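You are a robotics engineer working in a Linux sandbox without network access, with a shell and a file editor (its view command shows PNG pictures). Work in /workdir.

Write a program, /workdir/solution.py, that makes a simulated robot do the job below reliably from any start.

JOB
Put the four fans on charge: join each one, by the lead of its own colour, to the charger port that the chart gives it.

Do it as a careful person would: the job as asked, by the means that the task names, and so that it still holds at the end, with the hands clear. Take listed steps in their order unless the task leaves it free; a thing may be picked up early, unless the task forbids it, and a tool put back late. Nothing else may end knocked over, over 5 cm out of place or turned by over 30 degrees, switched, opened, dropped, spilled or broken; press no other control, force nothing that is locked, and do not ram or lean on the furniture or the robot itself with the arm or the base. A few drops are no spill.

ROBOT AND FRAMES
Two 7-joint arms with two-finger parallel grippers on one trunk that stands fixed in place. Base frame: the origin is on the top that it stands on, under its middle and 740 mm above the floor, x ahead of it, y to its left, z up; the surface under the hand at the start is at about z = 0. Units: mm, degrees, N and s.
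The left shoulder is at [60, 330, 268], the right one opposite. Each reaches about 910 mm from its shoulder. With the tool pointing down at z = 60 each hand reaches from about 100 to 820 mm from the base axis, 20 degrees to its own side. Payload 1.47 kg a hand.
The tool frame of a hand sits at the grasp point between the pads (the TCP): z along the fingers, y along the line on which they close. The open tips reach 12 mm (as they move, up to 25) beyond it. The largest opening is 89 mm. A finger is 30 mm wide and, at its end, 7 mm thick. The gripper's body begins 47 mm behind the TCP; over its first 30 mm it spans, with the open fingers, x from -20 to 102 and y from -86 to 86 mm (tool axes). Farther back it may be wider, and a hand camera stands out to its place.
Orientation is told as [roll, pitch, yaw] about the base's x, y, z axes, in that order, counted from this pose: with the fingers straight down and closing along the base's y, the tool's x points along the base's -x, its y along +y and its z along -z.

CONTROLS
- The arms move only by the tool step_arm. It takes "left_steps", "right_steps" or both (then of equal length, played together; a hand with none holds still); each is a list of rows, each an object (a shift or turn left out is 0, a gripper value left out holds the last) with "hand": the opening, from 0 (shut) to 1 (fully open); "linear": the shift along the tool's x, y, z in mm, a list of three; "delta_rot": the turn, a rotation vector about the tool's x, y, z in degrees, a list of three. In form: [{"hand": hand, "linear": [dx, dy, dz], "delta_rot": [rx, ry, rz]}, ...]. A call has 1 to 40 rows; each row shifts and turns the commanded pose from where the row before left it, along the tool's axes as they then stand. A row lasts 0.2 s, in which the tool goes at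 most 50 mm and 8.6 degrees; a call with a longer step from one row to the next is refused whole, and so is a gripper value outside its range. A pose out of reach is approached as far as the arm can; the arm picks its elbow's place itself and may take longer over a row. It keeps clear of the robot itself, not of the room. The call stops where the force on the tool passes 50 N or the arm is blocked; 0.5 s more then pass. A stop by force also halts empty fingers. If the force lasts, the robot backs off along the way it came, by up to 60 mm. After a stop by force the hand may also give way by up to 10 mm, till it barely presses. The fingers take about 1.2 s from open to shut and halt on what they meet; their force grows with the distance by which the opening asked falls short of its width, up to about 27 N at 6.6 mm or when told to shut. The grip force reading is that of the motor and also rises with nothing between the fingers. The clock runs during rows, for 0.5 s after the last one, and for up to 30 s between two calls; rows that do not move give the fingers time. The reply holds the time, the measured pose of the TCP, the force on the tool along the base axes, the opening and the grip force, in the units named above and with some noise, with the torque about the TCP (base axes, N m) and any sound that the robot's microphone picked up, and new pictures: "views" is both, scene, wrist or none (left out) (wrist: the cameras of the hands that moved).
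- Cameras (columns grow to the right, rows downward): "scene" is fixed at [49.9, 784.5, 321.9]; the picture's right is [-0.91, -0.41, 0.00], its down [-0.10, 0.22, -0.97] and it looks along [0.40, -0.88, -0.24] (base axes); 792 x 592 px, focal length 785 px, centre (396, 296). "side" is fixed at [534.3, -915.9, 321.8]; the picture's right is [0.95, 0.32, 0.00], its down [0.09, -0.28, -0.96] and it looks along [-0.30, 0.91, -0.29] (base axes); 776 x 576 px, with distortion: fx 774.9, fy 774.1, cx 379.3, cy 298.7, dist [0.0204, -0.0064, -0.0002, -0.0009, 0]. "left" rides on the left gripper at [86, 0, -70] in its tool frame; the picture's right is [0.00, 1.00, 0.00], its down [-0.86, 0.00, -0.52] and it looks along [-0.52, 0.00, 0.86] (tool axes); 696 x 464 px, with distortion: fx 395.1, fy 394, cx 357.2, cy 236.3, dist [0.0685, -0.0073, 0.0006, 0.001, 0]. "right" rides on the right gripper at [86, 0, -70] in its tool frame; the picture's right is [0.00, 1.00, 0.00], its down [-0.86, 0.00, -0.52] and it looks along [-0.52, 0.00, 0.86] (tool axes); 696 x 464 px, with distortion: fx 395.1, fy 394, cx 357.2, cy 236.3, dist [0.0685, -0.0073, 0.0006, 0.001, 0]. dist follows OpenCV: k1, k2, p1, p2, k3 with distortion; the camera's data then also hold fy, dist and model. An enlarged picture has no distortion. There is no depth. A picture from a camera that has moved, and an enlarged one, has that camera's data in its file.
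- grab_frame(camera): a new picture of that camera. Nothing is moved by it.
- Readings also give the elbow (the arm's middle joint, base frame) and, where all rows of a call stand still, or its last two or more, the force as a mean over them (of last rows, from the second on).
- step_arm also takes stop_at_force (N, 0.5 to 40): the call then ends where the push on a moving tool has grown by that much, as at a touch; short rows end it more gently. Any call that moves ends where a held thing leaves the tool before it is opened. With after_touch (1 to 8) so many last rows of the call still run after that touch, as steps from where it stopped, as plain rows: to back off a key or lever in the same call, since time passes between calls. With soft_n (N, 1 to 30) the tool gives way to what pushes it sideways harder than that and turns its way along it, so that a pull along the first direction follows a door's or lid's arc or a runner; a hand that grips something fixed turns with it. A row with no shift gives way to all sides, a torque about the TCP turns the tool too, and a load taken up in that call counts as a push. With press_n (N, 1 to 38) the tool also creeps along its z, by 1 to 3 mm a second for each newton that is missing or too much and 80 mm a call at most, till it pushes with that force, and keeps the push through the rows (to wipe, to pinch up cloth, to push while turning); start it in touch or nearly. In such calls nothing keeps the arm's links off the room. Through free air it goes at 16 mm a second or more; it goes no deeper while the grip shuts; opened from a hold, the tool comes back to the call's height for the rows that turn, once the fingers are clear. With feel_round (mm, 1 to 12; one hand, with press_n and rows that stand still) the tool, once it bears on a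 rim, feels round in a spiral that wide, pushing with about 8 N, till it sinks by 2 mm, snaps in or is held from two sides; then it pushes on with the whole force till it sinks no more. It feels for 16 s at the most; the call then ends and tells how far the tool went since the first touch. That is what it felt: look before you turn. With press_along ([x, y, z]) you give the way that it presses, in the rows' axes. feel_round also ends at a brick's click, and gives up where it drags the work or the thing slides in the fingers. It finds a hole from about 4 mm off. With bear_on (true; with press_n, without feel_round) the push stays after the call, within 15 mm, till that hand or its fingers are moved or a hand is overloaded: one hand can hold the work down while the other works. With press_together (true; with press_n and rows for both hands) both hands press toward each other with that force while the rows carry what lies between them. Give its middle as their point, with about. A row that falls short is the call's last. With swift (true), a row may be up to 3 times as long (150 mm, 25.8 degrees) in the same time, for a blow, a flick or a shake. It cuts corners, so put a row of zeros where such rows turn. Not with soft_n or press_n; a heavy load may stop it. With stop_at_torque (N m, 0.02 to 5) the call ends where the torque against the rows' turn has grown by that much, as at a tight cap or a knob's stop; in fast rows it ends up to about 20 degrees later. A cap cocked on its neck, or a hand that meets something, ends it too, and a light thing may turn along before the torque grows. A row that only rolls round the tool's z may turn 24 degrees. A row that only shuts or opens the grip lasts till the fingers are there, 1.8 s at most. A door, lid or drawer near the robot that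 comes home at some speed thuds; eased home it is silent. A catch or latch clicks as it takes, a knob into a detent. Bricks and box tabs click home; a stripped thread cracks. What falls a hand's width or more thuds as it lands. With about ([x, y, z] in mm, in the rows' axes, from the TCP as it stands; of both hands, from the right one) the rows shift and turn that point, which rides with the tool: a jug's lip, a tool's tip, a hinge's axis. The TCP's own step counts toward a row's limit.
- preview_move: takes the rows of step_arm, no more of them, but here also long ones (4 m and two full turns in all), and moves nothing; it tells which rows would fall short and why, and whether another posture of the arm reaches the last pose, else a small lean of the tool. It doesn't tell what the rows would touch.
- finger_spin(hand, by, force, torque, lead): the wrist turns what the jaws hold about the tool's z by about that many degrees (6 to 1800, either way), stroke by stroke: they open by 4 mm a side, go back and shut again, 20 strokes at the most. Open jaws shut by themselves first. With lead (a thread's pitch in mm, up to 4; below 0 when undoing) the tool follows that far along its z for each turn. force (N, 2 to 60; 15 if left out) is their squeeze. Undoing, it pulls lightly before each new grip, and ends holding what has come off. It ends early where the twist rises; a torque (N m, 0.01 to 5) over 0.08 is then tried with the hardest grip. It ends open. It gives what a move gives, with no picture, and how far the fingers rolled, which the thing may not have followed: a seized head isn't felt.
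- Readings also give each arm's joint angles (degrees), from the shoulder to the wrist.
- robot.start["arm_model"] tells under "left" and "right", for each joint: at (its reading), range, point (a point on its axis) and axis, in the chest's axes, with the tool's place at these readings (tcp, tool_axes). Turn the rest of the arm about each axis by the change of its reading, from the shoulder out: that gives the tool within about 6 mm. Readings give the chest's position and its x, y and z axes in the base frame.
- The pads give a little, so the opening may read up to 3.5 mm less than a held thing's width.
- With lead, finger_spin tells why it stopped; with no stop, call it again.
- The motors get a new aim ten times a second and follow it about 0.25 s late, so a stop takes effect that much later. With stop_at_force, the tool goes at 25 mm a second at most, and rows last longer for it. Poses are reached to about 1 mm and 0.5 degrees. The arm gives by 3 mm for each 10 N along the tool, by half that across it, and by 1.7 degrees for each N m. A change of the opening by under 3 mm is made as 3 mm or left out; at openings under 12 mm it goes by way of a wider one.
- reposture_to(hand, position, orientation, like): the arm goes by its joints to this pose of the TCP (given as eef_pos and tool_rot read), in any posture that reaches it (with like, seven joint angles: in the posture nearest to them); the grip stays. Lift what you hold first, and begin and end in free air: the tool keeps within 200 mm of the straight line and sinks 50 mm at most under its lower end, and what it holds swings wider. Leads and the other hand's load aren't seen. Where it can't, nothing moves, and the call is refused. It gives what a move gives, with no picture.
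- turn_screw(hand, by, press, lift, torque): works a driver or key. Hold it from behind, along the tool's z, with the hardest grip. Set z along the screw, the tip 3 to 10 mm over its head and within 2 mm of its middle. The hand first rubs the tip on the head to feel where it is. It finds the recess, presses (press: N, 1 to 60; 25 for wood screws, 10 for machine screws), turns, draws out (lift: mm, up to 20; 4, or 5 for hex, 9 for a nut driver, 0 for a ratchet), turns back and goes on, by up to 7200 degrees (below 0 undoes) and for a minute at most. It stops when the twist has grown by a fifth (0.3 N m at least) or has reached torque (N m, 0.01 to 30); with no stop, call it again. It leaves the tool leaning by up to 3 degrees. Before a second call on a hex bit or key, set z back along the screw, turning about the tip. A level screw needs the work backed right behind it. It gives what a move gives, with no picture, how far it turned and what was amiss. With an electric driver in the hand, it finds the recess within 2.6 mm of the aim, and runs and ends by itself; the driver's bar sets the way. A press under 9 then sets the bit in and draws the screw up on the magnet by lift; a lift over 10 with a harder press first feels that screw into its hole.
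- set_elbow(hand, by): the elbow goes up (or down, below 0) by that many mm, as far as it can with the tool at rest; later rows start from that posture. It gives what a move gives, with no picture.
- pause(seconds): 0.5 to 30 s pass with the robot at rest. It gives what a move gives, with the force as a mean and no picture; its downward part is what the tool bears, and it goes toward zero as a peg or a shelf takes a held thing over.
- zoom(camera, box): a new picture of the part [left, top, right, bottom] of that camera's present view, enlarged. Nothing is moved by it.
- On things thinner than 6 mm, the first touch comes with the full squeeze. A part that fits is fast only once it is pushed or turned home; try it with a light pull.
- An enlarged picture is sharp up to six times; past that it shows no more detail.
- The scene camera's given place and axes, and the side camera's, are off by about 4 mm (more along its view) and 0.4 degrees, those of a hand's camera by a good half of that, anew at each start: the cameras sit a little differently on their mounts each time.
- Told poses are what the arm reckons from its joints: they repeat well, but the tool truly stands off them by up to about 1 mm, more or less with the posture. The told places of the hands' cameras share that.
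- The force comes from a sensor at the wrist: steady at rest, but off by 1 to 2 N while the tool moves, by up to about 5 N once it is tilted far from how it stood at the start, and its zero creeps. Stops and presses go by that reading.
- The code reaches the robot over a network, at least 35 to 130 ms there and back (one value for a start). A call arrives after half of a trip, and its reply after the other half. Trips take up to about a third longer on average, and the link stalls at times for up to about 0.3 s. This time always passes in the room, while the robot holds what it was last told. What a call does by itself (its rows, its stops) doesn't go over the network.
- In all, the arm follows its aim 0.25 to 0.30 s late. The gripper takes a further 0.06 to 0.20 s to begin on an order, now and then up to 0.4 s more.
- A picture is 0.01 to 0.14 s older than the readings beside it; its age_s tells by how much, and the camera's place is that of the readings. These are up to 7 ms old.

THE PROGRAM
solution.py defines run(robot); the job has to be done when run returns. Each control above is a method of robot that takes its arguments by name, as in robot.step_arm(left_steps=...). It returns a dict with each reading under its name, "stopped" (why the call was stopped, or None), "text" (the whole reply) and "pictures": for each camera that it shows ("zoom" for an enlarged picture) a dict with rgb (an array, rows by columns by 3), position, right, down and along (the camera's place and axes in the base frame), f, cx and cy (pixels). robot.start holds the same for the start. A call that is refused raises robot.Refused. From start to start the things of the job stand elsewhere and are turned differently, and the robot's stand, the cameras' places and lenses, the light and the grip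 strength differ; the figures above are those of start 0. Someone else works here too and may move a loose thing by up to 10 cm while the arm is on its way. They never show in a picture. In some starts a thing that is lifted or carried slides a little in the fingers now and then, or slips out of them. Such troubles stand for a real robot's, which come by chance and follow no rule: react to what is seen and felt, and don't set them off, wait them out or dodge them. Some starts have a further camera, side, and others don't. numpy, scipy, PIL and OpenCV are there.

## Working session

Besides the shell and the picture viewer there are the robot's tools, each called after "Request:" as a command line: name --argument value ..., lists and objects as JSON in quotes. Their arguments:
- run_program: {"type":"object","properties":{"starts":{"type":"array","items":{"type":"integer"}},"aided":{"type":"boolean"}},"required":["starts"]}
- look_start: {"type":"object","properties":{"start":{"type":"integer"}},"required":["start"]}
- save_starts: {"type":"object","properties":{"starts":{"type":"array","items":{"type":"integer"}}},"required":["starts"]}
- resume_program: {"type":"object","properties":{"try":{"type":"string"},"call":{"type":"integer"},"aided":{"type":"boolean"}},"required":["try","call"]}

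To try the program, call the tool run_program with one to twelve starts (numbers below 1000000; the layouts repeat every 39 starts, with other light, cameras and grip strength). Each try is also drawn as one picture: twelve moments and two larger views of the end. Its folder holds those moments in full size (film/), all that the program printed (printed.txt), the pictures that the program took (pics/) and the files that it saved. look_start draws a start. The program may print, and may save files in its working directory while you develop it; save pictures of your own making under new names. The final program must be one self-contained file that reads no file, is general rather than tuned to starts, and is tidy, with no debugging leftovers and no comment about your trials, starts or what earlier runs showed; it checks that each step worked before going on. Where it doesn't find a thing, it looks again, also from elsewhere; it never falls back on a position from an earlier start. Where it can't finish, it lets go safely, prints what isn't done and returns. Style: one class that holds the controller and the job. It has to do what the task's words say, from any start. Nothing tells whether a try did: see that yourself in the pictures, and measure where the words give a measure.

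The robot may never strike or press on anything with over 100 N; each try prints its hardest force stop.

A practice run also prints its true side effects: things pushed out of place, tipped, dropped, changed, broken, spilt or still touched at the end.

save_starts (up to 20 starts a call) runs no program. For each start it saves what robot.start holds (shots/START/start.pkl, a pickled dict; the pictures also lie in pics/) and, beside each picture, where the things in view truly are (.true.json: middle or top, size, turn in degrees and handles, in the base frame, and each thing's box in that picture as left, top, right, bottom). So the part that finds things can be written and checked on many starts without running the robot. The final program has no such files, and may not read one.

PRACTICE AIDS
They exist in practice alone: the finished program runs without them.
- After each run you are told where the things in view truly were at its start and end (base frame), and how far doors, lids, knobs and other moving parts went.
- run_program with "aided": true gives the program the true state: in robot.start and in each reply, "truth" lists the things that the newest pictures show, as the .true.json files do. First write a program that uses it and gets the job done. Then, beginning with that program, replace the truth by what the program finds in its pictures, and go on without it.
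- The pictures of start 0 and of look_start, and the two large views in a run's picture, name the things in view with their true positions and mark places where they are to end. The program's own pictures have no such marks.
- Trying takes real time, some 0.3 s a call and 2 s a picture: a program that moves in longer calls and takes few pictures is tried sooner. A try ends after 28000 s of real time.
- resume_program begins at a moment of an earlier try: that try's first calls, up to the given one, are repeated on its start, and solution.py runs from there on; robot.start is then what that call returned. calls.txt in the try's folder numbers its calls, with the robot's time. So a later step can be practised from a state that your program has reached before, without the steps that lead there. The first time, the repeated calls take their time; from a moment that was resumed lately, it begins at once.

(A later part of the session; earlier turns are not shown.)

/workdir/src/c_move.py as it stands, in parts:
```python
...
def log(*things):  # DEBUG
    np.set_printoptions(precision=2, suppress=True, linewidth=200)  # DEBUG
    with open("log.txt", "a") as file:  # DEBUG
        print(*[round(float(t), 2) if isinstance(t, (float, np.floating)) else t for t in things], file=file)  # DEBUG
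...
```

Request:
run_program --starts '[0,2,6,16,21,8,1,3]' --aided true

```text
start 0: the program ran to its end; ended at 3550 s after 2368 calls; force stops 0; side effects: none; picture: runs/014_start0/film.png
truly, at the start (base frame, mm): pink charging lead middle [272.0, 248.0, 2.0]; large pink plug middle [161.0, 266.0, 5.0], turned -117.0 degrees; small pink plug middle [140.0, 223.0, 5.0], turned -117.0 degrees; teal charging lead middle [300.0, 158.0, 2.0]; large teal plug middle [219.0, 134.0, 5.0], turned -124.0 degrees; small teal plug middle [193.0, 94.0, 5.0], turned -124.0 degrees; yellow charging lead middle [344.0, -215.0, 18.0]; large yellow plug middle [217.0, -244.0, 5.0], turned -64.0 degrees; small yellow plug middle [239.0, -287.0, 5.0], turned -64.0 degrees; blue charging lead middle [473.0, -387.0, 2.0]; large blue plug middle [342.0, -408.0, 5.0], turned -71.0 degrees; small blue plug middle [359.0, -453.0, 5.0], turned -71.0 degrees; blue hand fan middle [442.0, -209.0, 31.0], turned -90.0 degrees; yellow hand fan middle [442.0, -103.0, 31.0], turned -90.0 degrees; pink hand fan middle [442.0, 109.0, 31.0], turned -90.0 degrees; teal hand fan middle [442.0, 3.0, 31.0], turned -90.0 degrees
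truly, at the end (base frame, mm): pink charging lead middle [297.0, 55.0, 54.0]; large pink plug middle [271.0, 4.0, 45.0], turned 89.0 degrees; small pink plug middle [357.0, 184.0, 8.0], turned -116.0 degrees; teal charging lead middle [318.0, 121.0, 49.0]; large teal plug middle [272.0, 41.0, 45.0], turned 91.0 degrees; small teal plug middle [350.0, 232.0, 7.0], turned 95.0 degrees; yellow charging lead middle [309.0, -254.0, 24.0]; large yellow plug middle [272.0, -140.0, 45.0], turned 90.0 degrees; small yellow plug middle [353.0, -349.0, 5.0], turned -136.0 degrees; blue charging lead middle [345.0, -208.0, 59.0]; large blue plug middle [272.0, -69.0, 45.0], turned 90.0 degrees; small blue plug middle [431.0, -210.0, 58.0], turned 92.0 degrees; yellow hand fan middle [253.0, -417.0, 21.0], turned -177.0 degrees; blue hand fan middle [441.0, -210.0, 31.0], turned -90.0 degrees
Not done: the small pink plug is not in its socket; it did not lie where it had been seen.
Not done: the small teal plug is not in its socket; it did not lie where it had been seen.
Not done: the small yellow plug is not in its socket; its socket was not where it had been.
[('pl', ['it did not snap in', 'it did not snap in', 'it did not snap in', 'it did not snap in', 'the fingers did not close on it', 'it did not snap in']), ('ps', ['the fingers did not close on it', 'no hand can take it where it lies', 'it did not snap in', 'it did not lie where it had been seen', 'it did not lie where it had been seen', 'it did not lie where it had been seen', 'it did not lie where it had been seen']), ('tl', ['it did not snap in', 'it came out again', 'it was not found', 'it came out again', 'it was not found']), ('ts', ['the fingers did not close on it', 'it was not found', 'it was not found', 'it did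 not lie where it had been seen', 'no hand can take it where it lies', 'it did not snap in', 'it did not snap in']), ('ys', ['its socket was not where it had been', 'it was not found', 'it was not found', 'it did not lie where it had been seen', 'no hand can take it where it lies', 'its socket was not where it had been', 'its socket was not where it had been'])]

start 2: the program ran to its end; ended at 2571 s after 1726 calls; force stops 0; side effects: cr teal fan tipped; picture: runs/014_start2/film.png
truly, at the start (base frame, mm): pink charging lead middle [281.0, 445.0, 2.0]; large pink plug middle [152.0, 417.0, 5.0], turned -67.0 degrees; small pink plug middle [171.0, 373.0, 5.0], turned -67.0 degrees; teal charging lead middle [267.0, 325.0, 2.0]; large teal plug middle [146.0, 270.0, 5.0], turned -55.0 degrees; small teal plug middle [175.0, 231.0, 5.0], turned -55.0 degrees; yellow charging lead middle [239.0, -70.0, 14.0]; large yellow plug middle [123.0, -127.0, 5.0], turned -54.0 degrees; small yellow plug middle [152.0, -165.0, 5.0], turned -54.0 degrees; blue charging lead middle [492.0, -275.0, 2.0]; large blue plug middle [364.0, -237.0, 5.0], turned -96.0 degrees; small blue plug middle [361.0, -285.0, 5.0], turned -96.0 degrees; pink hand fan middle [442.0, 209.0, 31.0], turned -90.0 degrees; teal hand fan middle [442.0, 103.0, 31.0], turned -90.0 degrees; blue hand fan middle [442.0, -109.0, 31.0], turned -90.0 degrees; yellow hand fan middle [442.0, -3.0, 31.0], turned -90.0 degrees
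truly, at the end (base frame, mm): pink charging lead middle [422.0, 245.0, 33.0]; large pink plug middle [365.0, 77.0, 15.0], turned -99.0 degrees; small pink plug middle [372.0, 355.0, 49.0], turned 46.0 degrees; teal charging lead middle [286.0, -173.0, 21.0]; large teal plug middle [247.0, -343.0, 5.0], turned 92.0 degrees; small teal plug middle [319.0, -96.0, 24.0], turned 102.0 degrees; yellow charging lead middle [263.0, -88.0, 26.0]; large yellow plug middle [272.0, -40.0, 45.0], turned 90.0 degrees; small yellow plug middle [316.0, -179.0, 6.0], turned 101.0 degrees; blue charging lead middle [296.0, -142.0, 30.0]; large blue plug middle [188.0, -137.0, 6.0], turned 74.0 degrees; small blue plug middle [432.0, -109.0, 58.0], turned 92.0 degrees; pink hand fan middle [381.0, 349.0, 21.0], turned -132.0 degrees; teal hand fan middle [314.0, -123.0, 37.0], turned 85.0 degrees
Not done: the large pink plug is not in its socket; it was not found.
Not done: the large teal plug is not in its socket; it did not lie where it had been seen.
Not done: the small yellow plug is not in its socket; it did not lie where it had been seen.
Not done: the large blue plug is not in its socket; it did not lie where it had been seen.
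[('pl', ['it was not found', 'it was not found', 'it was not found', 'it did not snap in', 'it was not found', 'it did not lie where it had been seen', 'it did not snap in']), ('tl', ['no hand can take it where it lies', 'it did not snap in', 'it did not snap in', 'it did not lie where it had been seen', 'the fingers did not close on it', 'it did not lie where it had been seen', 'it did not lie where it had been seen']), ('ts', ['no hand can take it where it lies']), ('yl', ['it came out again']), ('ys', ['it did not snap in', 'no hand can take it where it lies', 'no hand can take it where it lies', 'no hand can take it where it lies', 'it slipped out of the fingers', 'it did not lie where it had been seen', 'it did not lie where it had been seen']), ('bl', ['it did not snap in', 'it did not lie where it had been seen', 'it did not lie where it had been seen', 'it did not lie where it had been seen', 'it did not lie where it had been seen', 'the fingers did not close on it', 'it did not snap in'])]

start 6: the program ran to its end; ended at 1738 s after 1132 calls; force stops 0; side effects: none; picture: runs/014_start6/film.png
truly, at the start (base frame, mm): pink charging lead middle [301.0, 536.0, 2.0]; large pink plug middle [178.0, 486.0, 5.0], turned -57.0 degrees; small pink plug middle [205.0, 446.0, 5.0], turned -57.0 degrees; teal charging lead middle [384.0, 307.0, 2.0]; large teal plug middle [255.0, 340.0, 5.0], turned -94.0 degrees; small teal plug middle [253.0, 292.0, 5.0], turned -94.0 degrees; yellow charging lead middle [304.0, -313.0, 3.0]; large yellow plug middle [192.0, -241.0, 5.0], turned -108.0 degrees; small yellow plug middle [176.0, -287.0, 5.0], turned -110.0 degrees; blue charging lead middle [304.0, -320.0, 3.0]; large blue plug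 middle [178.0, -346.0, 5.0], turned -78.0 degrees; small blue plug middle [190.0, -389.0, 5.0], turned -73.0 degrees; blue hand fan middle [442.0, -109.0, 31.0], turned -90.0 degrees; yellow hand fan middle [442.0, -3.0, 31.0], turned -90.0 degrees; pink hand fan middle [442.0, 209.0, 31.0], turned -90.0 degrees; teal hand fan middle [442.0, 103.0, 31.0], turned -90.0 degrees
truly, at the end (base frame, mm): pink charging lead middle [351.0, 163.0, 53.0]; large pink plug middle [272.0, 104.0, 45.0], turned 88.0 degrees; small pink plug middle [431.0, 209.0, 58.0], turned -89.0 degrees; teal charging lead middle [300.0, 201.0, 33.0]; large teal plug middle [272.0, 139.0, 45.0], turned 90.0 degrees; small teal plug middle [317.0, 375.0, 7.0], turned -39.0 degrees; yellow charging lead middle [353.0, -63.0, 45.0]; large yellow plug middle [272.0, -40.0, 45.0], turned 90.0 degrees; small yellow plug middle [431.0, -3.0, 58.0], turned -90.0 degrees; blue charging lead middle [347.0, 5.0, 45.0]; large blue plug middle [273.0, 32.0, 45.0], turned 90.0 degrees; small blue plug middle [431.0, -109.0, 58.0], turned -90.0 degrees; pink hand fan middle [440.0, 208.0, 31.0], turned -90.0 degrees
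Not done: the small teal plug is not in its socket; no hand can take it where it lies.
[('ps', ['no hand can take it where it lies', 'it did not snap in', 'no hand can take it where it lies', 'no hand can take it where it lies', 'no hand can take it where it lies']), ('ts', ['its socket could not be reached', 'it did not snap in', 'it did not snap in', 'it did not snap in', 'it did not snap in', 'no hand can take it where it lies', 'no hand can take it where it lies']), ('bl', ['the fingers did not close on it', 'the fingers did not close on it', 'the fingers did not close on it', 'the fingers did not close on it']), ('bs', ['the fingers did not close on it'])]

start 16: the program ran to its end; ended at 2971 s after 2141 calls; force stops 0; side effects: cr pink fan tipped; cr yellow fan tipped; picture: runs/014_start16/film.png
truly, at the start (base frame, mm): pink charging lead middle [327.0, 310.0, 2.0]; large pink plug middle [224.0, 393.0, 5.0], turned -118.0 degrees; small pink plug middle [202.0, 350.0, 5.0], turned -118.0 degrees; teal charging lead middle [275.0, 216.0, 2.0]; large teal plug middle [171.0, 282.0, 5.0], turned -128.0 degrees; small teal plug middle [143.0, 244.0, 5.0], turned -128.0 degrees; yellow charging lead middle [92.0, -207.0, 2.0]; large yellow plug middle [-38.0, -182.0, 5.0], turned -55.0 degrees; small yellow plug middle [-9.0, -221.0, 5.0], turned -55.0 degrees; blue charging lead middle [347.0, -484.0, 2.0]; large blue plug middle [236.0, -410.0, 5.0], turned -113.0 degrees; small blue plug middle [219.0, -455.0, 5.0], turned -113.0 degrees; port chart middle [515.0, -28.0, 133.0], turned -91.0 degrees; pink hand fan middle [292.0, 109.0, 31.0], turned -90.0 degrees; teal hand fan middle [292.0, 3.0, 31.0], turned -90.0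 degrees; blue hand fan middle [292.0, -209.0, 31.0], turned -90.0 degrees
truly, at the end (base frame, mm): pink charging lead middle [280.0, 291.0, 8.0]; large pink plug middle [224.0, 339.0, 9.0], turned 99.0 degrees; small pink plug middle [291.0, 311.0, 5.0], turned -80.0 degrees; teal charging lead middle [166.0, 32.0, 60.0]; large teal plug middle [122.0, 40.0, 45.0], turned -90.0 degrees; small teal plug middle [282.0, 3.0, 58.0], turned -90.0 degrees; yellow charging lead middle [163.0, -224.0, 45.0]; large yellow plug middle [122.0, -140.0, 45.0], turned -90.0 degrees; small yellow plug middle [215.0, -355.0, 18.0], turned 169.0 degrees; blue charging lead middle [178.0, 18.0, 49.0]; large blue plug middle [122.0, -68.0, 45.0], turned 90.0 degrees; small blue plug middle [216.0, 150.0, 17.0], turned 48.0 degrees; yellow hand fan middle [187.0, -354.0, 31.0], turned 180.0 degrees; pink hand fan middle [305.0, 302.0, 20.0], turned 103.0 degrees; blue hand fan middle [292.0, -209.0, 31.0], turned -90.0 degrees
Not done: the large pink plug is not in its socket; it was not found.
Not done: the small pink plug is not in its socket; it was not found.
Not done: the small yellow plug is not in its socket; it was not found.
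Not done: the small blue plug is not in its socket; the fingers did not close on it.
[('pl', ['it did not snap in', 'it did not lie where it had been seen', 'it did not lie where it had been seen', 'it did not lie where it had been seen', 'it was not found', 'it was not found', 'it was not found']), ('ps', ['no hand can take it where it lies', 'no hand can take it where it lies', 'its socket was not where it had been', 'it was not found', 'it was not found', 'it was not found', 'it was not found']), ('tl', ['it did not snap in', 'it did not snap in']), ('yl', ['it was not found', 'no hand can take it where it lies', 'no hand can take it where it lies', 'no hand can take it where it lies', 'no hand can take it where it lies']), ('ys', ['no hand can take it where it lies', 'it did not snap in', 'its socket was not where it had been', 'it was not found', 'it was not found', 'it was not found', 'it was not found']), ('bs', ['no hand can take it where it lies', 'no hand can take it where it lies', 'no hand can take it where it lies', 'no hand can take it where it lies', 'no hand can take it where it lies', 'the fingers did not close on it', 'the fingers did not close on it'])]

start 21: the program ran to its end; ended at 1221 s after 845 calls; force stops 0; side effects: cr pink lead is still touched; picture: runs/014_start21/film.png
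truly, at the start (base frame, mm): pink charging lead middle [194.0, 424.0, 2.0]; large pink plug middle [66.0, 460.0, 5.0], turned -96.0 degrees; small pink plug middle [63.0, 413.0, 5.0], turned -96.0 degrees; teal charging lead middle [251.0, 284.0, 2.0]; large teal plug middle [153.0, 288.0, 5.0], turned -125.0 degrees; small teal plug middle [126.0, 248.0, 5.0], turned -125.0 degrees; yellow charging lead middle [158.0, -159.0, 3.0]; large yellow plug middle [36.0, -146.0, 5.0], turned -84.0 degrees; small yellow plug middle [42.0, -194.0, 5.0], turned -84.0 degrees; blue charging lead middle [250.0, -226.0, 2.0]; large blue plug middle [121.0, -198.0, 5.0], turned -92.0 degrees; small blue plug middle [121.0, -246.0, 5.0], turned -92.0 degrees; blue hand fan middle [342.0, -109.0, 31.0], turned -90.0 degrees; yellow hand fan middle [342.0, -3.0, 31.0], turned -90.0 degrees; pink hand fan middle [342.0, 209.0, 31.0], turned -90.0 degrees; teal hand fan middle [342.0, 103.0, 31.0], turned -90.0 degrees
truly, at the end (base frame, mm): pink charging lead middle [109.0, 222.0, 22.0]; large pink plug middle [172.0, 104.0, 45.0], turned 88.0 degrees; small pink plug middle [69.0, 411.0, 5.0], turned -131.0 degrees; teal charging lead middle [246.0, 137.0, 54.0]; large teal plug middle [172.0, 140.0, 45.0], turned 90.0 degrees; small teal plug middle [331.0, 103.0, 58.0], turned -90.0 degrees; yellow charging lead middle [217.0, -105.0, 36.0]; large yellow plug middle [172.0, -40.0, 45.0], turned 91.0 degrees; small yellow plug middle [219.0, -268.0, 6.0], turned 58.0 degrees; blue charging lead middle [261.0, -37.0, 52.0]; large blue plug middle [173.0, 33.0, 45.0], turned -90.0 degrees; small blue plug middle [332.0, -109.0, 58.0], turned -89.0 degrees; pink hand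 fan middle [342.0, 209.0, 31.0], turned -90.0 degrees
Not done: the small pink plug is not in its socket; no hand can take it where it lies.
Not done: the small yellow plug is not in its socket; it did not lie where it had been seen.
[('pl', ['no hand can take it where it lies']), ('ps', ['no hand can take it where it lies', 'no hand can take it where it lies', 'no hand can take it where it lies', 'no hand can take it where it lies', 'no hand can take it where it lies', 'no hand can take it where it lies', 'no hand can take it where it lies']), ('tl', ['it did not snap in']), ('ts', ['no hand can take it where it lies']), ('ys', ['it did not snap in', 'it did not snap in', 'it did not lie where it had been seen', 'it did not lie where it had been seen', 'no hand can take it where it lies', 'it did not lie where it had been seen', 'it did not lie where it had been seen']), ('bl', ['it did not snap in', 'it did not lie where it had been seen', 'it did not lie where it had been seen', 'it did not lie where it had been seen'])]

start 8: the program ran to its end; ended at 1951 s after 1401 calls; force stops 0; side effects: none; picture: runs/014_start8/film.png
truly, at the start (base frame, mm): pink charging lead middle [291.0, 273.0, 2.0]; large pink plug middle [187.0, 355.0, 5.0], turned -118.0 degrees; small pink plug middle [166.0, 312.0, 5.0], turned -118.0 degrees; teal charging lead middle [378.0, 128.0, 19.0]; large teal plug middle [268.0, 193.0, 5.0], turned -106.0 degrees; small teal plug middle [256.0, 146.0, 5.0], turned -106.0 degrees; yellow charging lead middle [282.0, -258.0, 2.0]; large yellow plug middle [162.0, -209.0, 5.0], turned -63.0 degrees; small yellow plug middle [185.0, -251.0, 5.0], turned -63.0 degrees; blue charging lead middle [454.0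, -374.0, 2.0]; large blue plug middle [326.0, -409.0, 5.0], turned -64.0 degrees; small blue plug middle [348.0, -452.0, 5.0], turned -64.0 degrees; pink hand fan middle [442.0, 109.0, 31.0], turned -90.0 degrees; teal hand fan middle [442.0, 3.0, 31.0], turned -90.0 degrees; blue hand fan middle [442.0, -209.0, 31.0], turned -90.0 degrees; yellow hand fan middle [442.0, -103.0, 31.0], turned -90.0 degrees
truly, at the end (base frame, mm): pink charging lead middle [315.0, 65.0, 77.0]; large pink plug middle [273.0, 4.0, 45.0], turned 89.0 degrees; small pink plug middle [432.0, 109.0, 58.0], turned -90.0 degrees; teal charging lead middle [313.0, 139.0, 35.0]; large teal plug middle [271.0, 44.0, 46.0], turned 90.0 degrees; small teal plug middle [254.0, 299.0, 7.0], turned 139.0 degrees; yellow charging lead middle [256.0, -277.0, 25.0]; large yellow plug middle [272.0, -140.0, 45.0], turned 89.0 degrees; small yellow plug middle [252.0, -347.0, 32.0], turned -33.0 degrees; blue charging lead middle [329.0, -88.0, 27.0]; large blue plug middle [272.0, -68.0, 45.0], turned 90.0 degrees; small blue plug middle [323.0, -270.0, 5.0], turned 3.0 degrees; yellow hand fan middle [253.0, -408.0, 21.0], turned -173.0 degrees; blue hand fan middle [442.0, -209.0, 31.0], turned -90.0 degrees
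Not done: the small teal plug is not in its socket; it did not lie where it had been seen.
Not done: the small yellow plug is not in its socket; it was not found.
Not done: the small blue plug is not in its socket; no hand can take it where it lies.
[('pl', ['it came out again', 'no hand can take it where it lies', 'no hand can take it where it lies', 'it did not snap in']), ('ps', ['no hand can take it where it lies', 'no hand can take it where it lies', 'its socket could not be reached']), ('ts', ['it did not snap in', 'it did not lie where it had been seen', 'it did not lie where it had been seen', 'it did not lie where it had been seen', 'it did not lie where it had been seen', 'it did not lie where it had been seen', 'it did not lie where it had been seen']), ('ys', ['it did not snap in', 'its socket was not where it had been', 'it was not found', 'it was not found', 'it was not found', 'it was not found', 'it was not found']), ('bs', ['no hand can take it where it lies', 'no hand can take it where it lies', 'no hand can take it where it lies', 'no hand can take it where it lies', 'no hand can take it where it lies', 'no hand can take it where it lies', 'no hand can take it where it lies'])]

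start 1: the program ran to its end; ended at 2230 s after 1367 calls; force stops 0; side effects: none; picture: runs/014_start1/film.png
truly, at the start (base frame, mm): pink charging lead middle [457.0, 465.0, 2.0]; large pink plug middle [326.0, 483.0, 5.0], turned -87.0 degrees; small pink plug middle [329.0, 435.0, 5.0], turned -87.0 degrees; teal charging lead middle [298.0, 284.0, 2.0]; large teal plug middle [173.0, 249.0, 5.0], turned -71.0 degrees; small teal plug middle [190.0, 205.0, 5.0], turned -71.0 degrees; yellow charging lead middle [301.0, -274.0, 2.0]; large yellow plug middle [184.0, -212.0, 5.0], turned -108.0 degrees; small yellow plug middle [171.0, -258.0, 5.0], turned -108.0 degrees; blue charging lead middle [302.0, -363.0, 2.0]; large blue plug middle [170.0, -346.0, 5.0], turned -87.0 degrees; small blue plug middle [174.0, -394.0, 5.0], turned -87.0 degrees; pink hand fan middle [442.0, 209.0, 31.0], turned -90.0 degrees; teal hand fan middle [442.0, 103.0, 31.0], turned -90.0 degrees; blue hand fan middle [442.0, -109.0, 31.0], turned -90.0 degrees; yellow hand fan middle [442.0, -3.0, 31.0], turned -90.0 degrees
truly, at the end (base frame, mm): pink charging lead middle [286.0, 182.0, 41.0]; large pink plug middle [271.0, 104.0, 45.0], turned 90.0 degrees; small pink plug middle [288.0, 349.0, 6.0], turned 148.0 degrees; teal charging lead middle [360.0, 194.0, 56.0]; large teal plug middle [273.0, 140.0, 45.0], turned 90.0 degrees; small teal plug middle [431.0, 104.0, 58.0], turned -88.0 degrees; yellow charging lead middle [389.0, -46.0, 82.0]; large yellow plug middle [272.0, -40.0, 45.0], turned -90.0 degrees; small yellow plug middle [432.0, -3.0, 58.0], turned 90.0 degrees; blue charging lead middle [347.0, -23.0, 64.0]; large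 blue plug middle [272.0, 32.0, 45.0], turned 90.0 degrees; small blue plug middle [431.0, -109.0, 58.0], turned 92.0 degrees; pink hand fan middle [440.0, 209.0, 31.0], turned -90.0 degrees
Not done: the small pink plug is not in its socket; it did not lie where it had been seen.
[('pl', ['it did not snap in', 'it did not snap in', 'it did not lie where it had been seen', 'it did not lie where it had been seen', 'it was not found']), ('ps', ['it slipped out of the fingers', 'it slipped out of the fingers', 'it did not snap in', 'it was not found', 'it was not found', 'no hand can take it where it lies', 'it did not lie where it had been seen']), ('tl', ['it did not snap in', 'it did not snap in', 'no hand can take it where it lies', 'it did not lie where it had been seen']), ('ys', ['it did not snap in', 'no hand can take it where it lies', 'no hand can take it where it lies', 'it did not snap in', 'no hand can take it where it lies'])]

start 3: the program ran to its end; ended at 748 s after 501 calls; force stops 0; side effects: none; picture: runs/014_start3/film.png
truly, at the start (base frame, mm): pink charging lead middle [349.0, 504.0, 2.0]; large pink plug middle [217.0, 487.0, 5.0], turned -72.0 degrees; small pink plug middle [233.0, 441.0, 5.0], turned -72.0 degrees; teal charging lead middle [343.0, 351.0, 2.0]; large teal plug middle [211.0, 335.0, 5.0], turned -73.0 degrees; small teal plug middle [227.0, 290.0, 5.0], turned -73.0 degrees; yellow charging lead middle [499.0, -245.0, 2.0]; large yellow plug middle [366.0, -239.0, 5.0], turned -82.0 degrees; small yellow plug middle [374.0, -287.0, 5.0], turned -82.0 degrees; blue charging lead middle [260.0, -259.0, 2.0]; large blue plug middle [146.0, -191.0, 5.0], turned -111.0 degrees; small blue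 plug middle [131.0, -236.0, 5.0], turned -111.0 degrees; blue hand fan middle [442.0, -109.0, 31.0], turned -90.0 degrees; yellow hand fan middle [442.0, -3.0, 31.0], turned -90.0 degrees; pink hand fan middle [442.0, 209.0, 31.0], turned -90.0 degrees; teal hand fan middle [442.0, 103.0, 31.0], turned -90.0 degrees
truly, at the end (base frame, mm): pink charging lead middle [328.0, 206.0, 53.0]; large pink plug middle [272.0, 102.0, 45.0], turned 90.0 degrees; small pink plug middle [431.0, 209.0, 58.0], turned -90.0 degrees; teal charging lead middle [322.0, 144.0, 55.0]; large teal plug middle [272.0, 140.0, 45.0], turned 90.0 degrees; small teal plug middle [431.0, 102.0, 58.0], turned 90.0 degrees; yellow charging lead middle [361.0, -41.0, 53.0]; large yellow plug middle [272.0, -40.0, 45.0], turned -90.0 degrees; small yellow plug middle [430.0, -3.0, 58.0], turned 90.0 degrees; blue charging lead middle [410.0, 3.0, 73.0]; large blue plug middle [272.0, 32.0, 45.0], turned -90.0 degrees; small blue plug middle [431.0, -108.0, 58.0], turned -89.0 degrees; pink hand fan middle [440.0, 209.0, 31.0], turned -90.0 degrees
All four fans are on charge.
[('yl', ['it did not snap in']), ('ys', ['it did not snap in', 'no hand can take it where it lies'])]
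```

```bash
cd /workdir; cat > lg.sh <<'EOF'
#!/bin/sh
# usage: lg.sh run_start [extra-grep-v]
grep -v "^      pic\|^      at\|^mount\|^survey\|^chart\|   seen\|   plan\|stopped in row .* the force on the tool changed${2:+\|$2}" runs/$1/log.txt | sed 's/np.float64//g;s/np.float32//g;s/array//g;s/  */ /g' | cut -c1-190 | uniq
EOF
./lg.sh 014_start3 "inspect"
```

```text
== ('yellow', 'large') 18 26.1 8.39
 close large True [ 351.34 -240.99 4.48] -172.06 [(1.0), (1.0)]
 touch [ 0.7 0.75 -1.13] [0.6 0.4 1.2]
 shut [-0.1 0.75 0.47] [0.7 0.4 0.7] 16.7
 loose [ 0.62 -0.19 0.35] [-0.42 -1.12 -0.77] 0.79 16.7
 tight [ 0.68 -0.14 -0. ] 0.8 (([-14.8 , 0.66, 0.18]), 90)
 slot (([273.53, -40.58, 30. ]), (-0.1), (0.8), (1.0))
 slot (([273.74, -40.47, 30. ]), (-0.1), (0.75), (1.0))
 socket [273.39 -40.53 29.81]
 loose [ 0.1 -0.53 1.11] [-0.09 -0.85 -0.21] 0.77 17.3
 tight [ 0.37 -0.51 0.03] 0.77 (([-16.2 , -0.02, 0.41]), 1)
 over [-0.26 -0.01 12.16] [0.2 0.2 0.3]
 pushed 20 False [3.94 0.59 6.36] [0.2 0.2 0.1] False
 slot (([273.46, -40.49, 30. ]), (-0.1), (0.8), (1.0))
 slot (([273.94, -40.32, 30. ]), (-0.1), (0.74), (1.0))
 socket [273.12 -40.41 29.55]
 loose [-1.49 -0.21 -0.33] [ 0.14 -0.96 -0.03] 0.81 17.3
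 tight [-1.57 -0.22 -0.04] 0.77 (([-15.1 , 0.56, -1.15]), 7)
 over [-0.04 0.2 13.11] [0.2 0.1 0.4]
 pushed 26 False [ 3.76 0.5 -2.99] [-0.5 -0.9 3.2] False
 slot (([273.37, -40.71, 30. ]), (-0.1), (0.8), (1.0))
 slot (([273.7 , -40.55, 30. ]), (-0.1), (0.74), (1.0))
 socket [273.13 -40.63 29.69]
 loose [ 1.9 0. -2.16] [ -0.02 -10.97 0.44] 0.52 17.3
 tight [ 0.64 -0.14 -0.02] 0.34 (([-22.88, 0.71, -0.15]), 9)
 over [ 0.44 -0.08 13.17] [0.1 0.4 0.2]
 pushed 24 True [-4.56 0.62 -4.03] [-9.2 1.8 9.6] False
SETBACK ('yellow', 'large') it did not snap in
 lay [ 207.88 -168. 4.5 ] 150.0
== ('yellow', 'large') 86 149.0 19.35
 close large True [ 223.56 -171.92 4.5 ] 136.88 [(1.0), (1.0)]
 touch [ 0.23 -0.52 -0.93] [0.5 0.3 1. ]
 shut [ 0.03 -0.72 0.57] [0.3 0.2 0.7] 17.3
 loose [ 0.3 -0.53 -0.81] [ 0. -3.84 0.38] 0.74 17.3
 tight [-0.13 -0.55 -0.03] 0.75 (([-15.22, 0.69, 0.04]), 90)
 slot (([271.58, -39.79, 30. ]), (0.0), (0.71), (1.0))
 slot (([271.3 , -39.85, 30. ]), (0.0), (0.67), (1.0))
 socket [271.8 -39.82 29.72]
 loose [ 0.56 0.16 -0.71] [ 0.14 -0.82 0.47] 0.66 16.7
 tight [ 0.37 0.07 -0.03] 0.64 (([-15.7 , 0.92, -0.25]), 1)
 over [ 0.77 -0.43 13.33] [ 0. -0.3 0.1]
 pushed 20 False [-0.33 0.87 -0.97] [1.1 1.8 0.5] True
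== ('teal', 'large') 121 193.6 24.56
 close large True [196.49 331.52 4.46] -162.77 [(1.0), (0.99)]
 touch [ 0.34 0.13 -0.73] [0.3 0.1 0.7]
 shut [ 0.34 -0.07 -0.03] [-0.1 0.3 -0.1] 16.7
 loose [ 0.61 -0.39 -0. ] [ -0.01 -15.15 -0.49] 0.94 16.7
 tight [-0.1 -0.38 -0.05] 0.59 (([-15.26, 1.34, -0.31]), 90)
 slot (([271.51, 139.82, 30. ]), (-0.2), (0.79), (1.0))
 slot (([271.28, 140.49, 30. ]), (-0.4), (0.73), (1.0))
 socket [271.74 140.15 30.28]
 loose [-0.49 0.23 -1.04] [ 0.11 -1.14 0.48] 0.76 17.3
 tight [-0.75 0.17 -0.05] 0.71 (([-15.03, -0.69, -0.4 ]), 1)
 over [-0.35 -0.67 12.52] [-0.2 -0.2 0.1]
 pushed 20 False [ 1.25 0.13 -0.58] [0.5 2.5 2.5] True
== ('pink', 'large') 156 247.9 30.2
 close large True [202.04 482.81 4.57] -162.33 [(1.0), (1.0)]
 touch [-0.44 0.2 -0.83] [ 0.4 -0.1 0.6]
 shut [-0.24 -0.2 0.07] [-0.3 -0.1 0.3] 17.3
 loose [-0.01 -0.1 -0.93] [-0.11 -0.28 0.13] 0.74 17.3
 tight [-0.25 -0.1 -0.04] 0.66 (([-15.95, 1.25, -0.53]), 90)
 slot (([271.5 , 103.93, 30. ]), (-0.1), (0.53), (0.76))
 slot (([271.93, 104.33, 30. ]), (-0.4), (0.51), (0.68))
 slot (([271.91, 103.97, 29.8 ]), (-0.3), (0.57), (0.66))
 socket [271.46 104.08 29.74]
 loose [-0.26 0.25 -1.43] [-0.44 0.73 -0.24] 0.75 17.3
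 tight [-0.58 0.28 -0.04] 0.65 (([-15.22, -0.59, -0.74]), 1)
 over [-0.01 -0.47 12.77] [-0.1 -0.1 0.5]
 pushed 20 False [ 0.79 0.03 -0.33] [2.1 1.2 1.1] True
== ('blue', 'large') 193 305.2 37.06
 close large True [ 132.54 -185.26 4.52] 159.37 [(1.0), (1.0)]
 touch [ 0.23 0.19 -0.93] [-0.2 0.1 1.3]
 shut [0.03 0.29 1.37] [0.2 0.1 1. ] 16.7
 loose [ 0.76 -0.54 -0.39] [ 0.13 -3.02 -0.04] 0.78 16.7
 tight [ 0.46 -0.53 -0.01] 0.75 (([-15.1 , 0.38, 0.54]), 90)
 slot (([271.36, 32.1 , 30. ]), (0.1), (0.7), (1.0))
 slot (([271.1 , 32.18, 30. ]), (0.1), (0.66), (1.0))
 socket [271.55 32.14 29.76]
 loose [ 0.37 0.22 -0.3 ] [ 0.33 -0.23 -0.07] 0.74 16.7
 tight [ 0.3 0.21 -0.02] 0.74 (([-15.76, 0.52, -0.14]), 0)
 over [ 0.02 0.07 13.79] [-0.6 -0.4 -0.4]
 pushed 20 False [ 0.02 0.57 -1.01] [ 1. 1.5 -0.3] True
== ('blue', 'small') 231 358.8 45.72
 close small True [ 115.29 -236.6 4.51] -143.58 [(1.0), (1.0)]
 touch [ 0.59 -0.34 -0.83] [0.7 1. 0.9]
 shut [ 0.29 -0.54 0.47] [0.6 0.5 0.7] 13.3
 loose [ 0.24 0.6 -0.91] [ 0.1 -2.55 1.03] 0.75 13.3
 tight [-0.16 0.55 -0.02] 0.64 (([-17.02, -0.25, -0.53]), 90)
 slot (([ 431.42, -108.64, 42.2 ]), (-0.1), (0.93), (1.0))
 slot (([ 431.03, -108.42, 42.2 ]), (0.1), (0.92), (1.0))
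 socket [ 431.7 -108.54 41.84]
 loose [ 0.48 -0.63 -1.46] [0.52 0.39 0.59] 0.66 13.3
 tight [ 0.12 -0.68 -0.03] 0.63 (([-16.29, 0.43, -0.4 ]), 0)
 over [ 0.48 -0.21 13.26] [-0.9 -0.1 -0.2]
 pushed 20 False [ 0.58 0.69 -1.14] [-0.3 -0.4 1.5] True
== ('pink', 'small') 266 405.0 51.3
 close small True [215.49 418.42 4.54] 82.99 [(1.0), (1.0)]
 touch [-0.08 0.18 -0.69] [ 0.1 -0.5 0.7]
 shut [-0.08 0.18 0.21] [ 0.2 -0.6 0.5] 12.9
 loose [ 0.6 0.27 -1.55] [-0.22 -3.8 -1.06] 0.71 12.9
 tight [-0.14 0.25 -0.03] 0.52 (([-16.06, -0.53, -1.11]), 90)
 slot (([431.22, 209.17, 42.2 ]), (-0.4), (0.98), (1.0))
 slot (([430.99, 209.5 , 42.2 ]), (-0.2), (0.96), (1.0))
 socket [431.37 209.33 42.43]
 loose [ 0.48 -0.5 -1.94] [-0.28 -2.84 -1.29] 0.74 13.3
 tight [-0.36 -0.47 -0.04] 0.56 (([-15.18, -0.61, -0.96]), 0)
 over [-0.1 0.07 13.05] [ 0.1 -0.4 0.4]
 pushed 20 False [ 2.7 0.47 -0.55] [ 0.9 -0.6 1. ] True
== ('yellow', 'small') 305 460.2 56.65
 close small True [ 368.83 -290.16 4.51] -57.01 [(1.0), (1.0)]
 touch [ 0.16 -0.01 -1.03] [0. 0.6 0.5]
 shut [ 0.06 -0.21 0.47] [0. 0.2 0.4] 12.9
 loose [ 0.29 0.22 -0.71] [ 0.38 -0.09 0.03] 0.71 12.9
 tight [ 0.08 0.22 -0.01] 0.75 (([-16.67, 0.22, -0.12]), 90)
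 slot (([433.31, -3.5 , 42.2 ]), (0.2), (0.96), (1.0))
 slot (([434.08, -3.3 , 42.2 ]), (-0.0), (0.9), (1.0))
 socket [432.76 -3.42 41.48]
 loose [ 0.12 -0.85 -0.46] [ 0.14 -0.5 -0.55] 0.71 13.3
 tight [-0.04 -0.84 -0.01] 0.67 (([-17.16, 0.07, 0.65]), 1)
 over [ 0.1 -0.46 12.92] [ 0.2 0.2 -0.1]
 pushed 20 False [ 1.9 -0.16 1.22] [0.8 0.8 0.7] False
 slot (([431.83, -3.51, 42.2 ]), (0.4), (0.97), (1.0))
 slot (([432.17, -3.5 , 42.2 ]), (-0.0), (0.67), (0.87))
 socket [431.61 -3.52 41.92]
 loose [-1.51 -0.06 -1.78] [0.18 2.69 0. ] 0.75 12.9
 tight [-1.81 -0.07 -0.03] 0.67 (([-16.68, 0.43, -1.08]), 7)
 over [ 0.3 0.08 13.01] [ 0.2 0.5 -0.2]
 pushed 26 False [4.4 0.18 4.21] [-0.2 -0.2 0.9] False
 slot (([431.9 , -3.28, 42.2 ]), (0.2), (0.98), (1.0))
 slot (([432.25, -3.4 , 42.2 ]), (-0.1), (0.74), (0.91))
 socket [431.65 -3.34 41.89]
 loose [-0.81 -0.15 -3.41] [ 0.03 -5.14 0.1 ] 0.66 13.3
 tight [-0.97 -0.2 -0.02] 0.46 (([-16.77, 0.19, -1.23]), 15)
 over [-0.14 0.73 13.53] [-0.2 -0.1 -0.1]
 # 362 step_arm [] stopped in row 5 (right hand): it sank and bears again, or is held from two sides; the commanded pose is now the measured one
 pushed 24 True [-2.44 -0.47 -2.97] [0.1 0. 1.7] False
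SETBACK ('yellow', 'small') it did not snap in
 lay [ 332. -292.12 4.5 ] -60.0
== ('yellow', 'small') 373 576.1 65.36
 awkward no hand can take it where it lies
 close small False [ 333.94 -275.39 6.49] -35.08 [(1.0), (1.0)]
 touch [ 0.71 -0.38 -0.85] [-0.1 -0.1 0.5]
 shut [ 0.31 -0.28 0.75] [-0.4 0.1 -0.2] 9.2
SETBACK ('yellow', 'small') no hand can take it where it lies
 lay [ 372.12 -287. 6.5 ] -30.0
== ('yellow', 'small') 405 625.7 72.32
 close small False [ 373.92 -282.81 6.51] -22.82 [(1.0), (1.0)]
 touch [ 0.23 -0.12 -1.73] [ 0.5 -0.1 1.1]
 shut [ 0.13 -0.02 0.17] [ 0.3 -0.3 0.5] 9.2
 loose [ 2.36 -0.6 -5.29] [ 0.56 -4.29 0.1 ] 0.94 9.2
 tight [ 0.18 -0.83 -0.01] 0.66 (([-15.51, -0.57, 0.6 ]), 90)
 slot (([430.85, -1.69, 42.2 ]), (0.2), (0.99), (1.0))
 slot (([430.49, -1.43, 42.2 ]), (-0.1), (0.98), (1.0))
 socket [430.67 -1.86 41.97]
 loose [ 1.98 1.36 -4.97] [-0.19 -1.55 -0.38] 0.6 9.2
 tight [ 0.17 1.15 -0.01] 0.49 (([-15.97, -0.54, -0.88]), 1)
 over [ 0.17 0.05 12.56] [ 0.1 -0.3 0.3]
 pushed 20 False [ 0.97 0.05 -0.14] [ 0.8 -0.5 1.7] True
== ('teal', 'small') 441 674.1 75.91
 close small True [213.89 292.98 4.47] 128.02 [(1.0), (1.0)]
 touch [-0.2 -0.45 -0.96] [ 0.1 -0.9 0.9]
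 shut [-0.2 -0.55 0.14] [ 0. -0.6 0.2] 12.9
 loose [ 0.44 0.24 -0.71] [-0.03 -9.55 -0.74] 0.87 12.9
 tight [ 0.23 0.23 -0.05] 0.55 (([-16.43, 0.01, 0.16]), 90)
 slot (([431.59, 103.09, 42.2 ]), (-0.3), (0.95), (1.0))
 slot (([431.86, 103.71, 42.2 ]), (-0.1), (0.9), (1.0))
 socket [431.42 103.41 41.99]
 loose [ 0.62 -0.2 -3.28] [ 0.06 -9.32 -1.17] 0.76 13.3
 tight [-0.5 0.01 -0.03] 0.5 (([-15.75, -0.8 , -0.32]), 1)
 over [-0.26 -0.15 13.02] [ 0. -0.5 0.3]
 pushed 20 False [ 1.24 0.25 -2.48] [0. 1. 0.6] True
```

View /workdir/runs/014_start3/film.png

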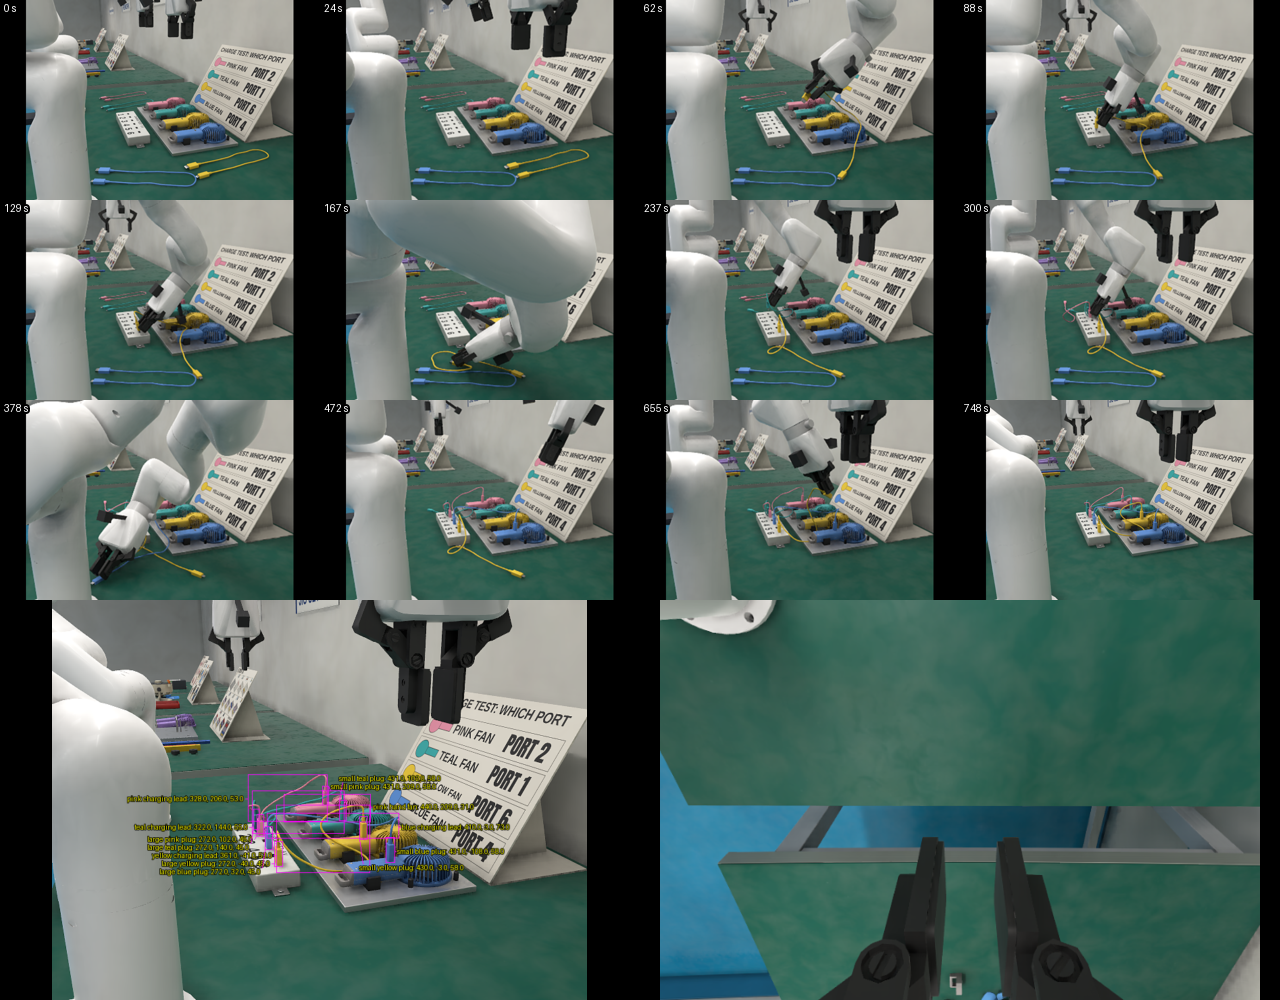

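```bash
cd /workdir
for s in 0 8 16; do echo "--- $s"; ./lg.sh 014_start$s "inspect\|touch\|shut\|loose" | grep -A32 -m1 "== ('yellow', 'small')" | cut -c1-150; done
```

```text
--- 0
== ('yellow', 'small') 994 1508.8 199.44
 close small True [ 226.67 -298.12 4.5 ] -123.5 [(1.0), (1.0)]
 tight [ 0.07 -0.09 -0.02] 0.69 (([-15.88, -0.37, -0.68]), 90)
 slot (([ 431.46, -101.78, 42.2 ]), (0.2), (0.98), (1.0))
 slot (([ 430.66, -101.92, 42.2 ]), (0.0), (0.97), (1.0))
 socket [ 432.05 -101.85 42.95]
 tight [-0.7 1.05 -0.03] 0.71 (([-15.3 , -1.31, -0.87]), 1)
 over [-0.02 -0.51 12.64] [-0.8 0.7 -0.6]
 pushed 20 False [ 2.58 -0.61 0.94] [0.6 1.6 0.4] False
 slot None
 socket [ 429.5 -102.63 42.2 ]
 lay [ 255. -399. 4.5] -90.0
SETBACK ('yellow', 'small') its socket was not where it had been
== ('yellow', 'small') 1090 1648.9 217.26
 awkward it was not found
 pieces 1383 [ 255.05 -399.18 34.41] [(([ 307., -392., 11.]), 37, -90), (([ 303., -378., 10.]), 52, -59), (([ 295., -367., 9.]), 66, -55), (([ 288., -
SETBACK ('yellow', 'small') it was not found
 lay [ 172.88 -203. 4.5 ] 150.0
== ('yellow', 'small') 1193 1792.3 238.0
 awkward it was not found
 pieces 2232 [ 173.55 -202.29 6.16] [(([ 255., -282., 6.]), 29, 108), (([ 252., -274., 47.]), 34, -171), (([ 258., -298., 4.]), 41, 94), (([ 264., -29
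SETBACK ('yellow', 'small') it was not found
== ('yellow', 'small') 1309 1954.4 261.6
 close small False [ 239.18 -268.14 6.5 ] -172.8 [(0.49)]
SETBACK ('yellow', 'small') it did not lie where it had been seen
== ('teal', 'small') 1327 1983.5 268.76
 close small True [378.57 257.08 4.52] -146.69 [(0.88), (0.89)]
 awkward the fingers did not close on it
 close small True [378.43 254.05 4.5 ] -143.5 [(0.88), (0.88)]
 pieces 4484 [378.89 257.5 4.5 ] [(([387., 243., 32.]), 29, 78), (([382., 230., 33.]), 41, 54), (([393., 247., 44.]), 50, 77), (([370., 220., 31.]), 5
SETBACK ('teal', 'small') the fingers did not close on it
 lay [347.88 238. 4.5 ] -150.0
== ('teal', 'small') 1405 2104.5 279.2
--- 8
== ('yellow', 'small') 364 529.6 84.31
 close small True [ 174.32 -262.52 4.5 ] -107.34 [(1.0), (1.0)]
 tight [ 0.02 0.56 -0.02] 0.7 (([-15.95, -0.07, -0.62]), 90)
 slot (([ 432.54, -103.78, 42.2 ]), (0.3), (0.83), (0.97))
 slot (([ 431.88, -103.41, 42.2 ]), (0.2), (0.94), (1.0))
 socket [ 433. -103.57 41.64]
 tight [-0.23 -0.4 -0.03] 0.65 (([-16.48, -0.21, -0.71]), 1)
 over [-0.22 0.21 12.4 ] [-0.7 0.2 0.4]
 pushed 20 False [2.28 0.81 2.5 ] [-0.4 -0.8 1.2] False
 slot (([ 430.57, -103.93, 42.2 ]), (1.0), (0.53), (0.65))
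 slot (([ 430.36, -103.62, 42.2 ]), (0.5), (0.97), (1.0))
 socket [ 430.63 -103.66 42.07]
 tight [0.71 0.19 0.01] 0.69 (([-16.33, -0.13, 0.9 ]), 12)
 over [-0.06 0.8 12.87] [-0.5 -0.1 0.4]
 pushed 26 False [6.54 1.1 1.17] [-0.7 -0.3 0.4] False
 slot (([ 430.31, -103.84, 42.2 ]), (0.4), (0.99), (1.0))
 slot (([ 430.26, -103.68, 42.2 ]), (0.3), (0.94), (1.0))
 socket [ 430.35 -103.76 42.15]
 tight [-3.05 0.07 -0. ] 0.59 (([-15.77, 0.51, 2.93]), 27)
 over [-0.78 0. 12.88] [-0.8 0.1 0.3]
 pushed 24 True [-0.38 0.6 0.78] [-2.1 1.4 7.5] False
SETBACK ('yellow', 'small') it did not snap in
 lay [ 213. -397.12 4.5 ] -120.0
== ('yellow', 'small') 432 637.3 91.83
 close small True [ 217.04 -395.19 4.52] -114.9 [(1.0), (1.0)]
 tight [ 0.54 0.33 -0.02] 0.57 (([-16.73, -0.58, 0.09]), 90)
 slot (([ 431.35, -102.76, 42.2 ]), (0.3), (0.98), (1.0))
 slot (([ 431.61, -103.2 , 42.2 ]), (0.1), (0.97), (1.0))
 socket [ 431.14 -102.99 41.9 ]
 tight [ 0.17 -0.55 -0.01] 0.63 (([-16.68, 0.53, -0.39]), 3)
 over [-0.18 0.18 12.56] [-0.5 0.1 0.6]
 pushed 20 False [ 2.22 -0.42 0.76] [-0.5 -1.1 1.1] False
 slot None
--- 16
== ('yellow', 'small') 845 1241.5 168.63
 awkward no hand can take it where it lies
 pieces 2994 [ 69.08 -260.54 4.5 ] [(([ 86., -246., 16.]), 30, -70), (([ 76., -235., 12.]), 33, -175), (([ 103., -259., 7.]), 36, -165), (([ 119., -25
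SETBACK ('yellow', 'small') no hand can take it where it lies
 lay [ 136. -455. 4.5] 180.0
== ('yellow', 'small') 878 1290.3 176.04
 close small True [ 203.5 -435.65 4.56] 119.33 [(1.0), (1.0)]
 tight [-0.36 0.73 -0. ] 0.57 (([-16.94, -1.01, 3.93]), 72)
 slot (([ 282.04, -101.54, 42.2 ]), (0.8), (1.0), (1.0))
 slot (([ 282.17, -101.78, 42.2 ]), (0.5), (0.99), (1.0))
 socket [ 281.93 -101.66 42.06]
 tight [-1.26 1.04 -0.04] 0.76 (([-16.28, -0.89, 4.46]), 19)
 over [-0.02 0.91 13.27] [-0.5 0.4 -0.7]
 pushed 20 False [4.18 0.81 3.77] [0. 0.2 1.5] False
 slot (([ 280.83, -101.28, 42.2 ]), (0.6), (1.0), (1.0))
 slot (([ 279.8 , -101.64, 42.2 ]), (0.4), (0.99), (1.0))
 socket [ 281.57 -101.48 43.13]
 tight [-0.97 0.09 -0.03] 0.69 (([-16.34, -1.36, 4.57]), 24)
 over [ 0.79 0.23 13.09] [-1. 0.3 -0.6]
 pushed 26 False [3.69 0.43 1.69] [-1.4 -0.4 0.4] False
 slot (([ 280.64, -101.21, 42.2 ]), (0.7), (1.01), (1.0))
 slot (([ 280.12, -101.63, 42.2 ]), (0.4), (0.98), (1.0))
 socket [ 280.96 -101.43 42.62]
 tight [ 0.53 0.11 -0. ] 0.65 (([-16.4 , -1.33, 3.95]), 30)
 over [-0.21 -0.21 13.67] [-0.9 0.6 -0.7]
 pushed 24 True [-2.91 2.89 -0.43] [-4. -1.2 7.2] False
SETBACK ('yellow', 'small') it did not snap in
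 lay [ 277.88 -343. 4.5 ] 150.0
== ('yellow', 'small') 946 1406.8 184.38
 close small False [ 285.67 -342.28 6.51] -177.75 [(0.42), (0.93)]
 close small False [ 285.92 -342.48 6.54] -178.46 [(0.75), (0.74)]
 tight [ 0.9 -0.2 -0.01] 0.52 (([-16.5 , 0.44, 3.46]), 75)
 slot (([ 280.08, -101.01, 42.2 ]), (0.6), (0.97), (1.0))
```

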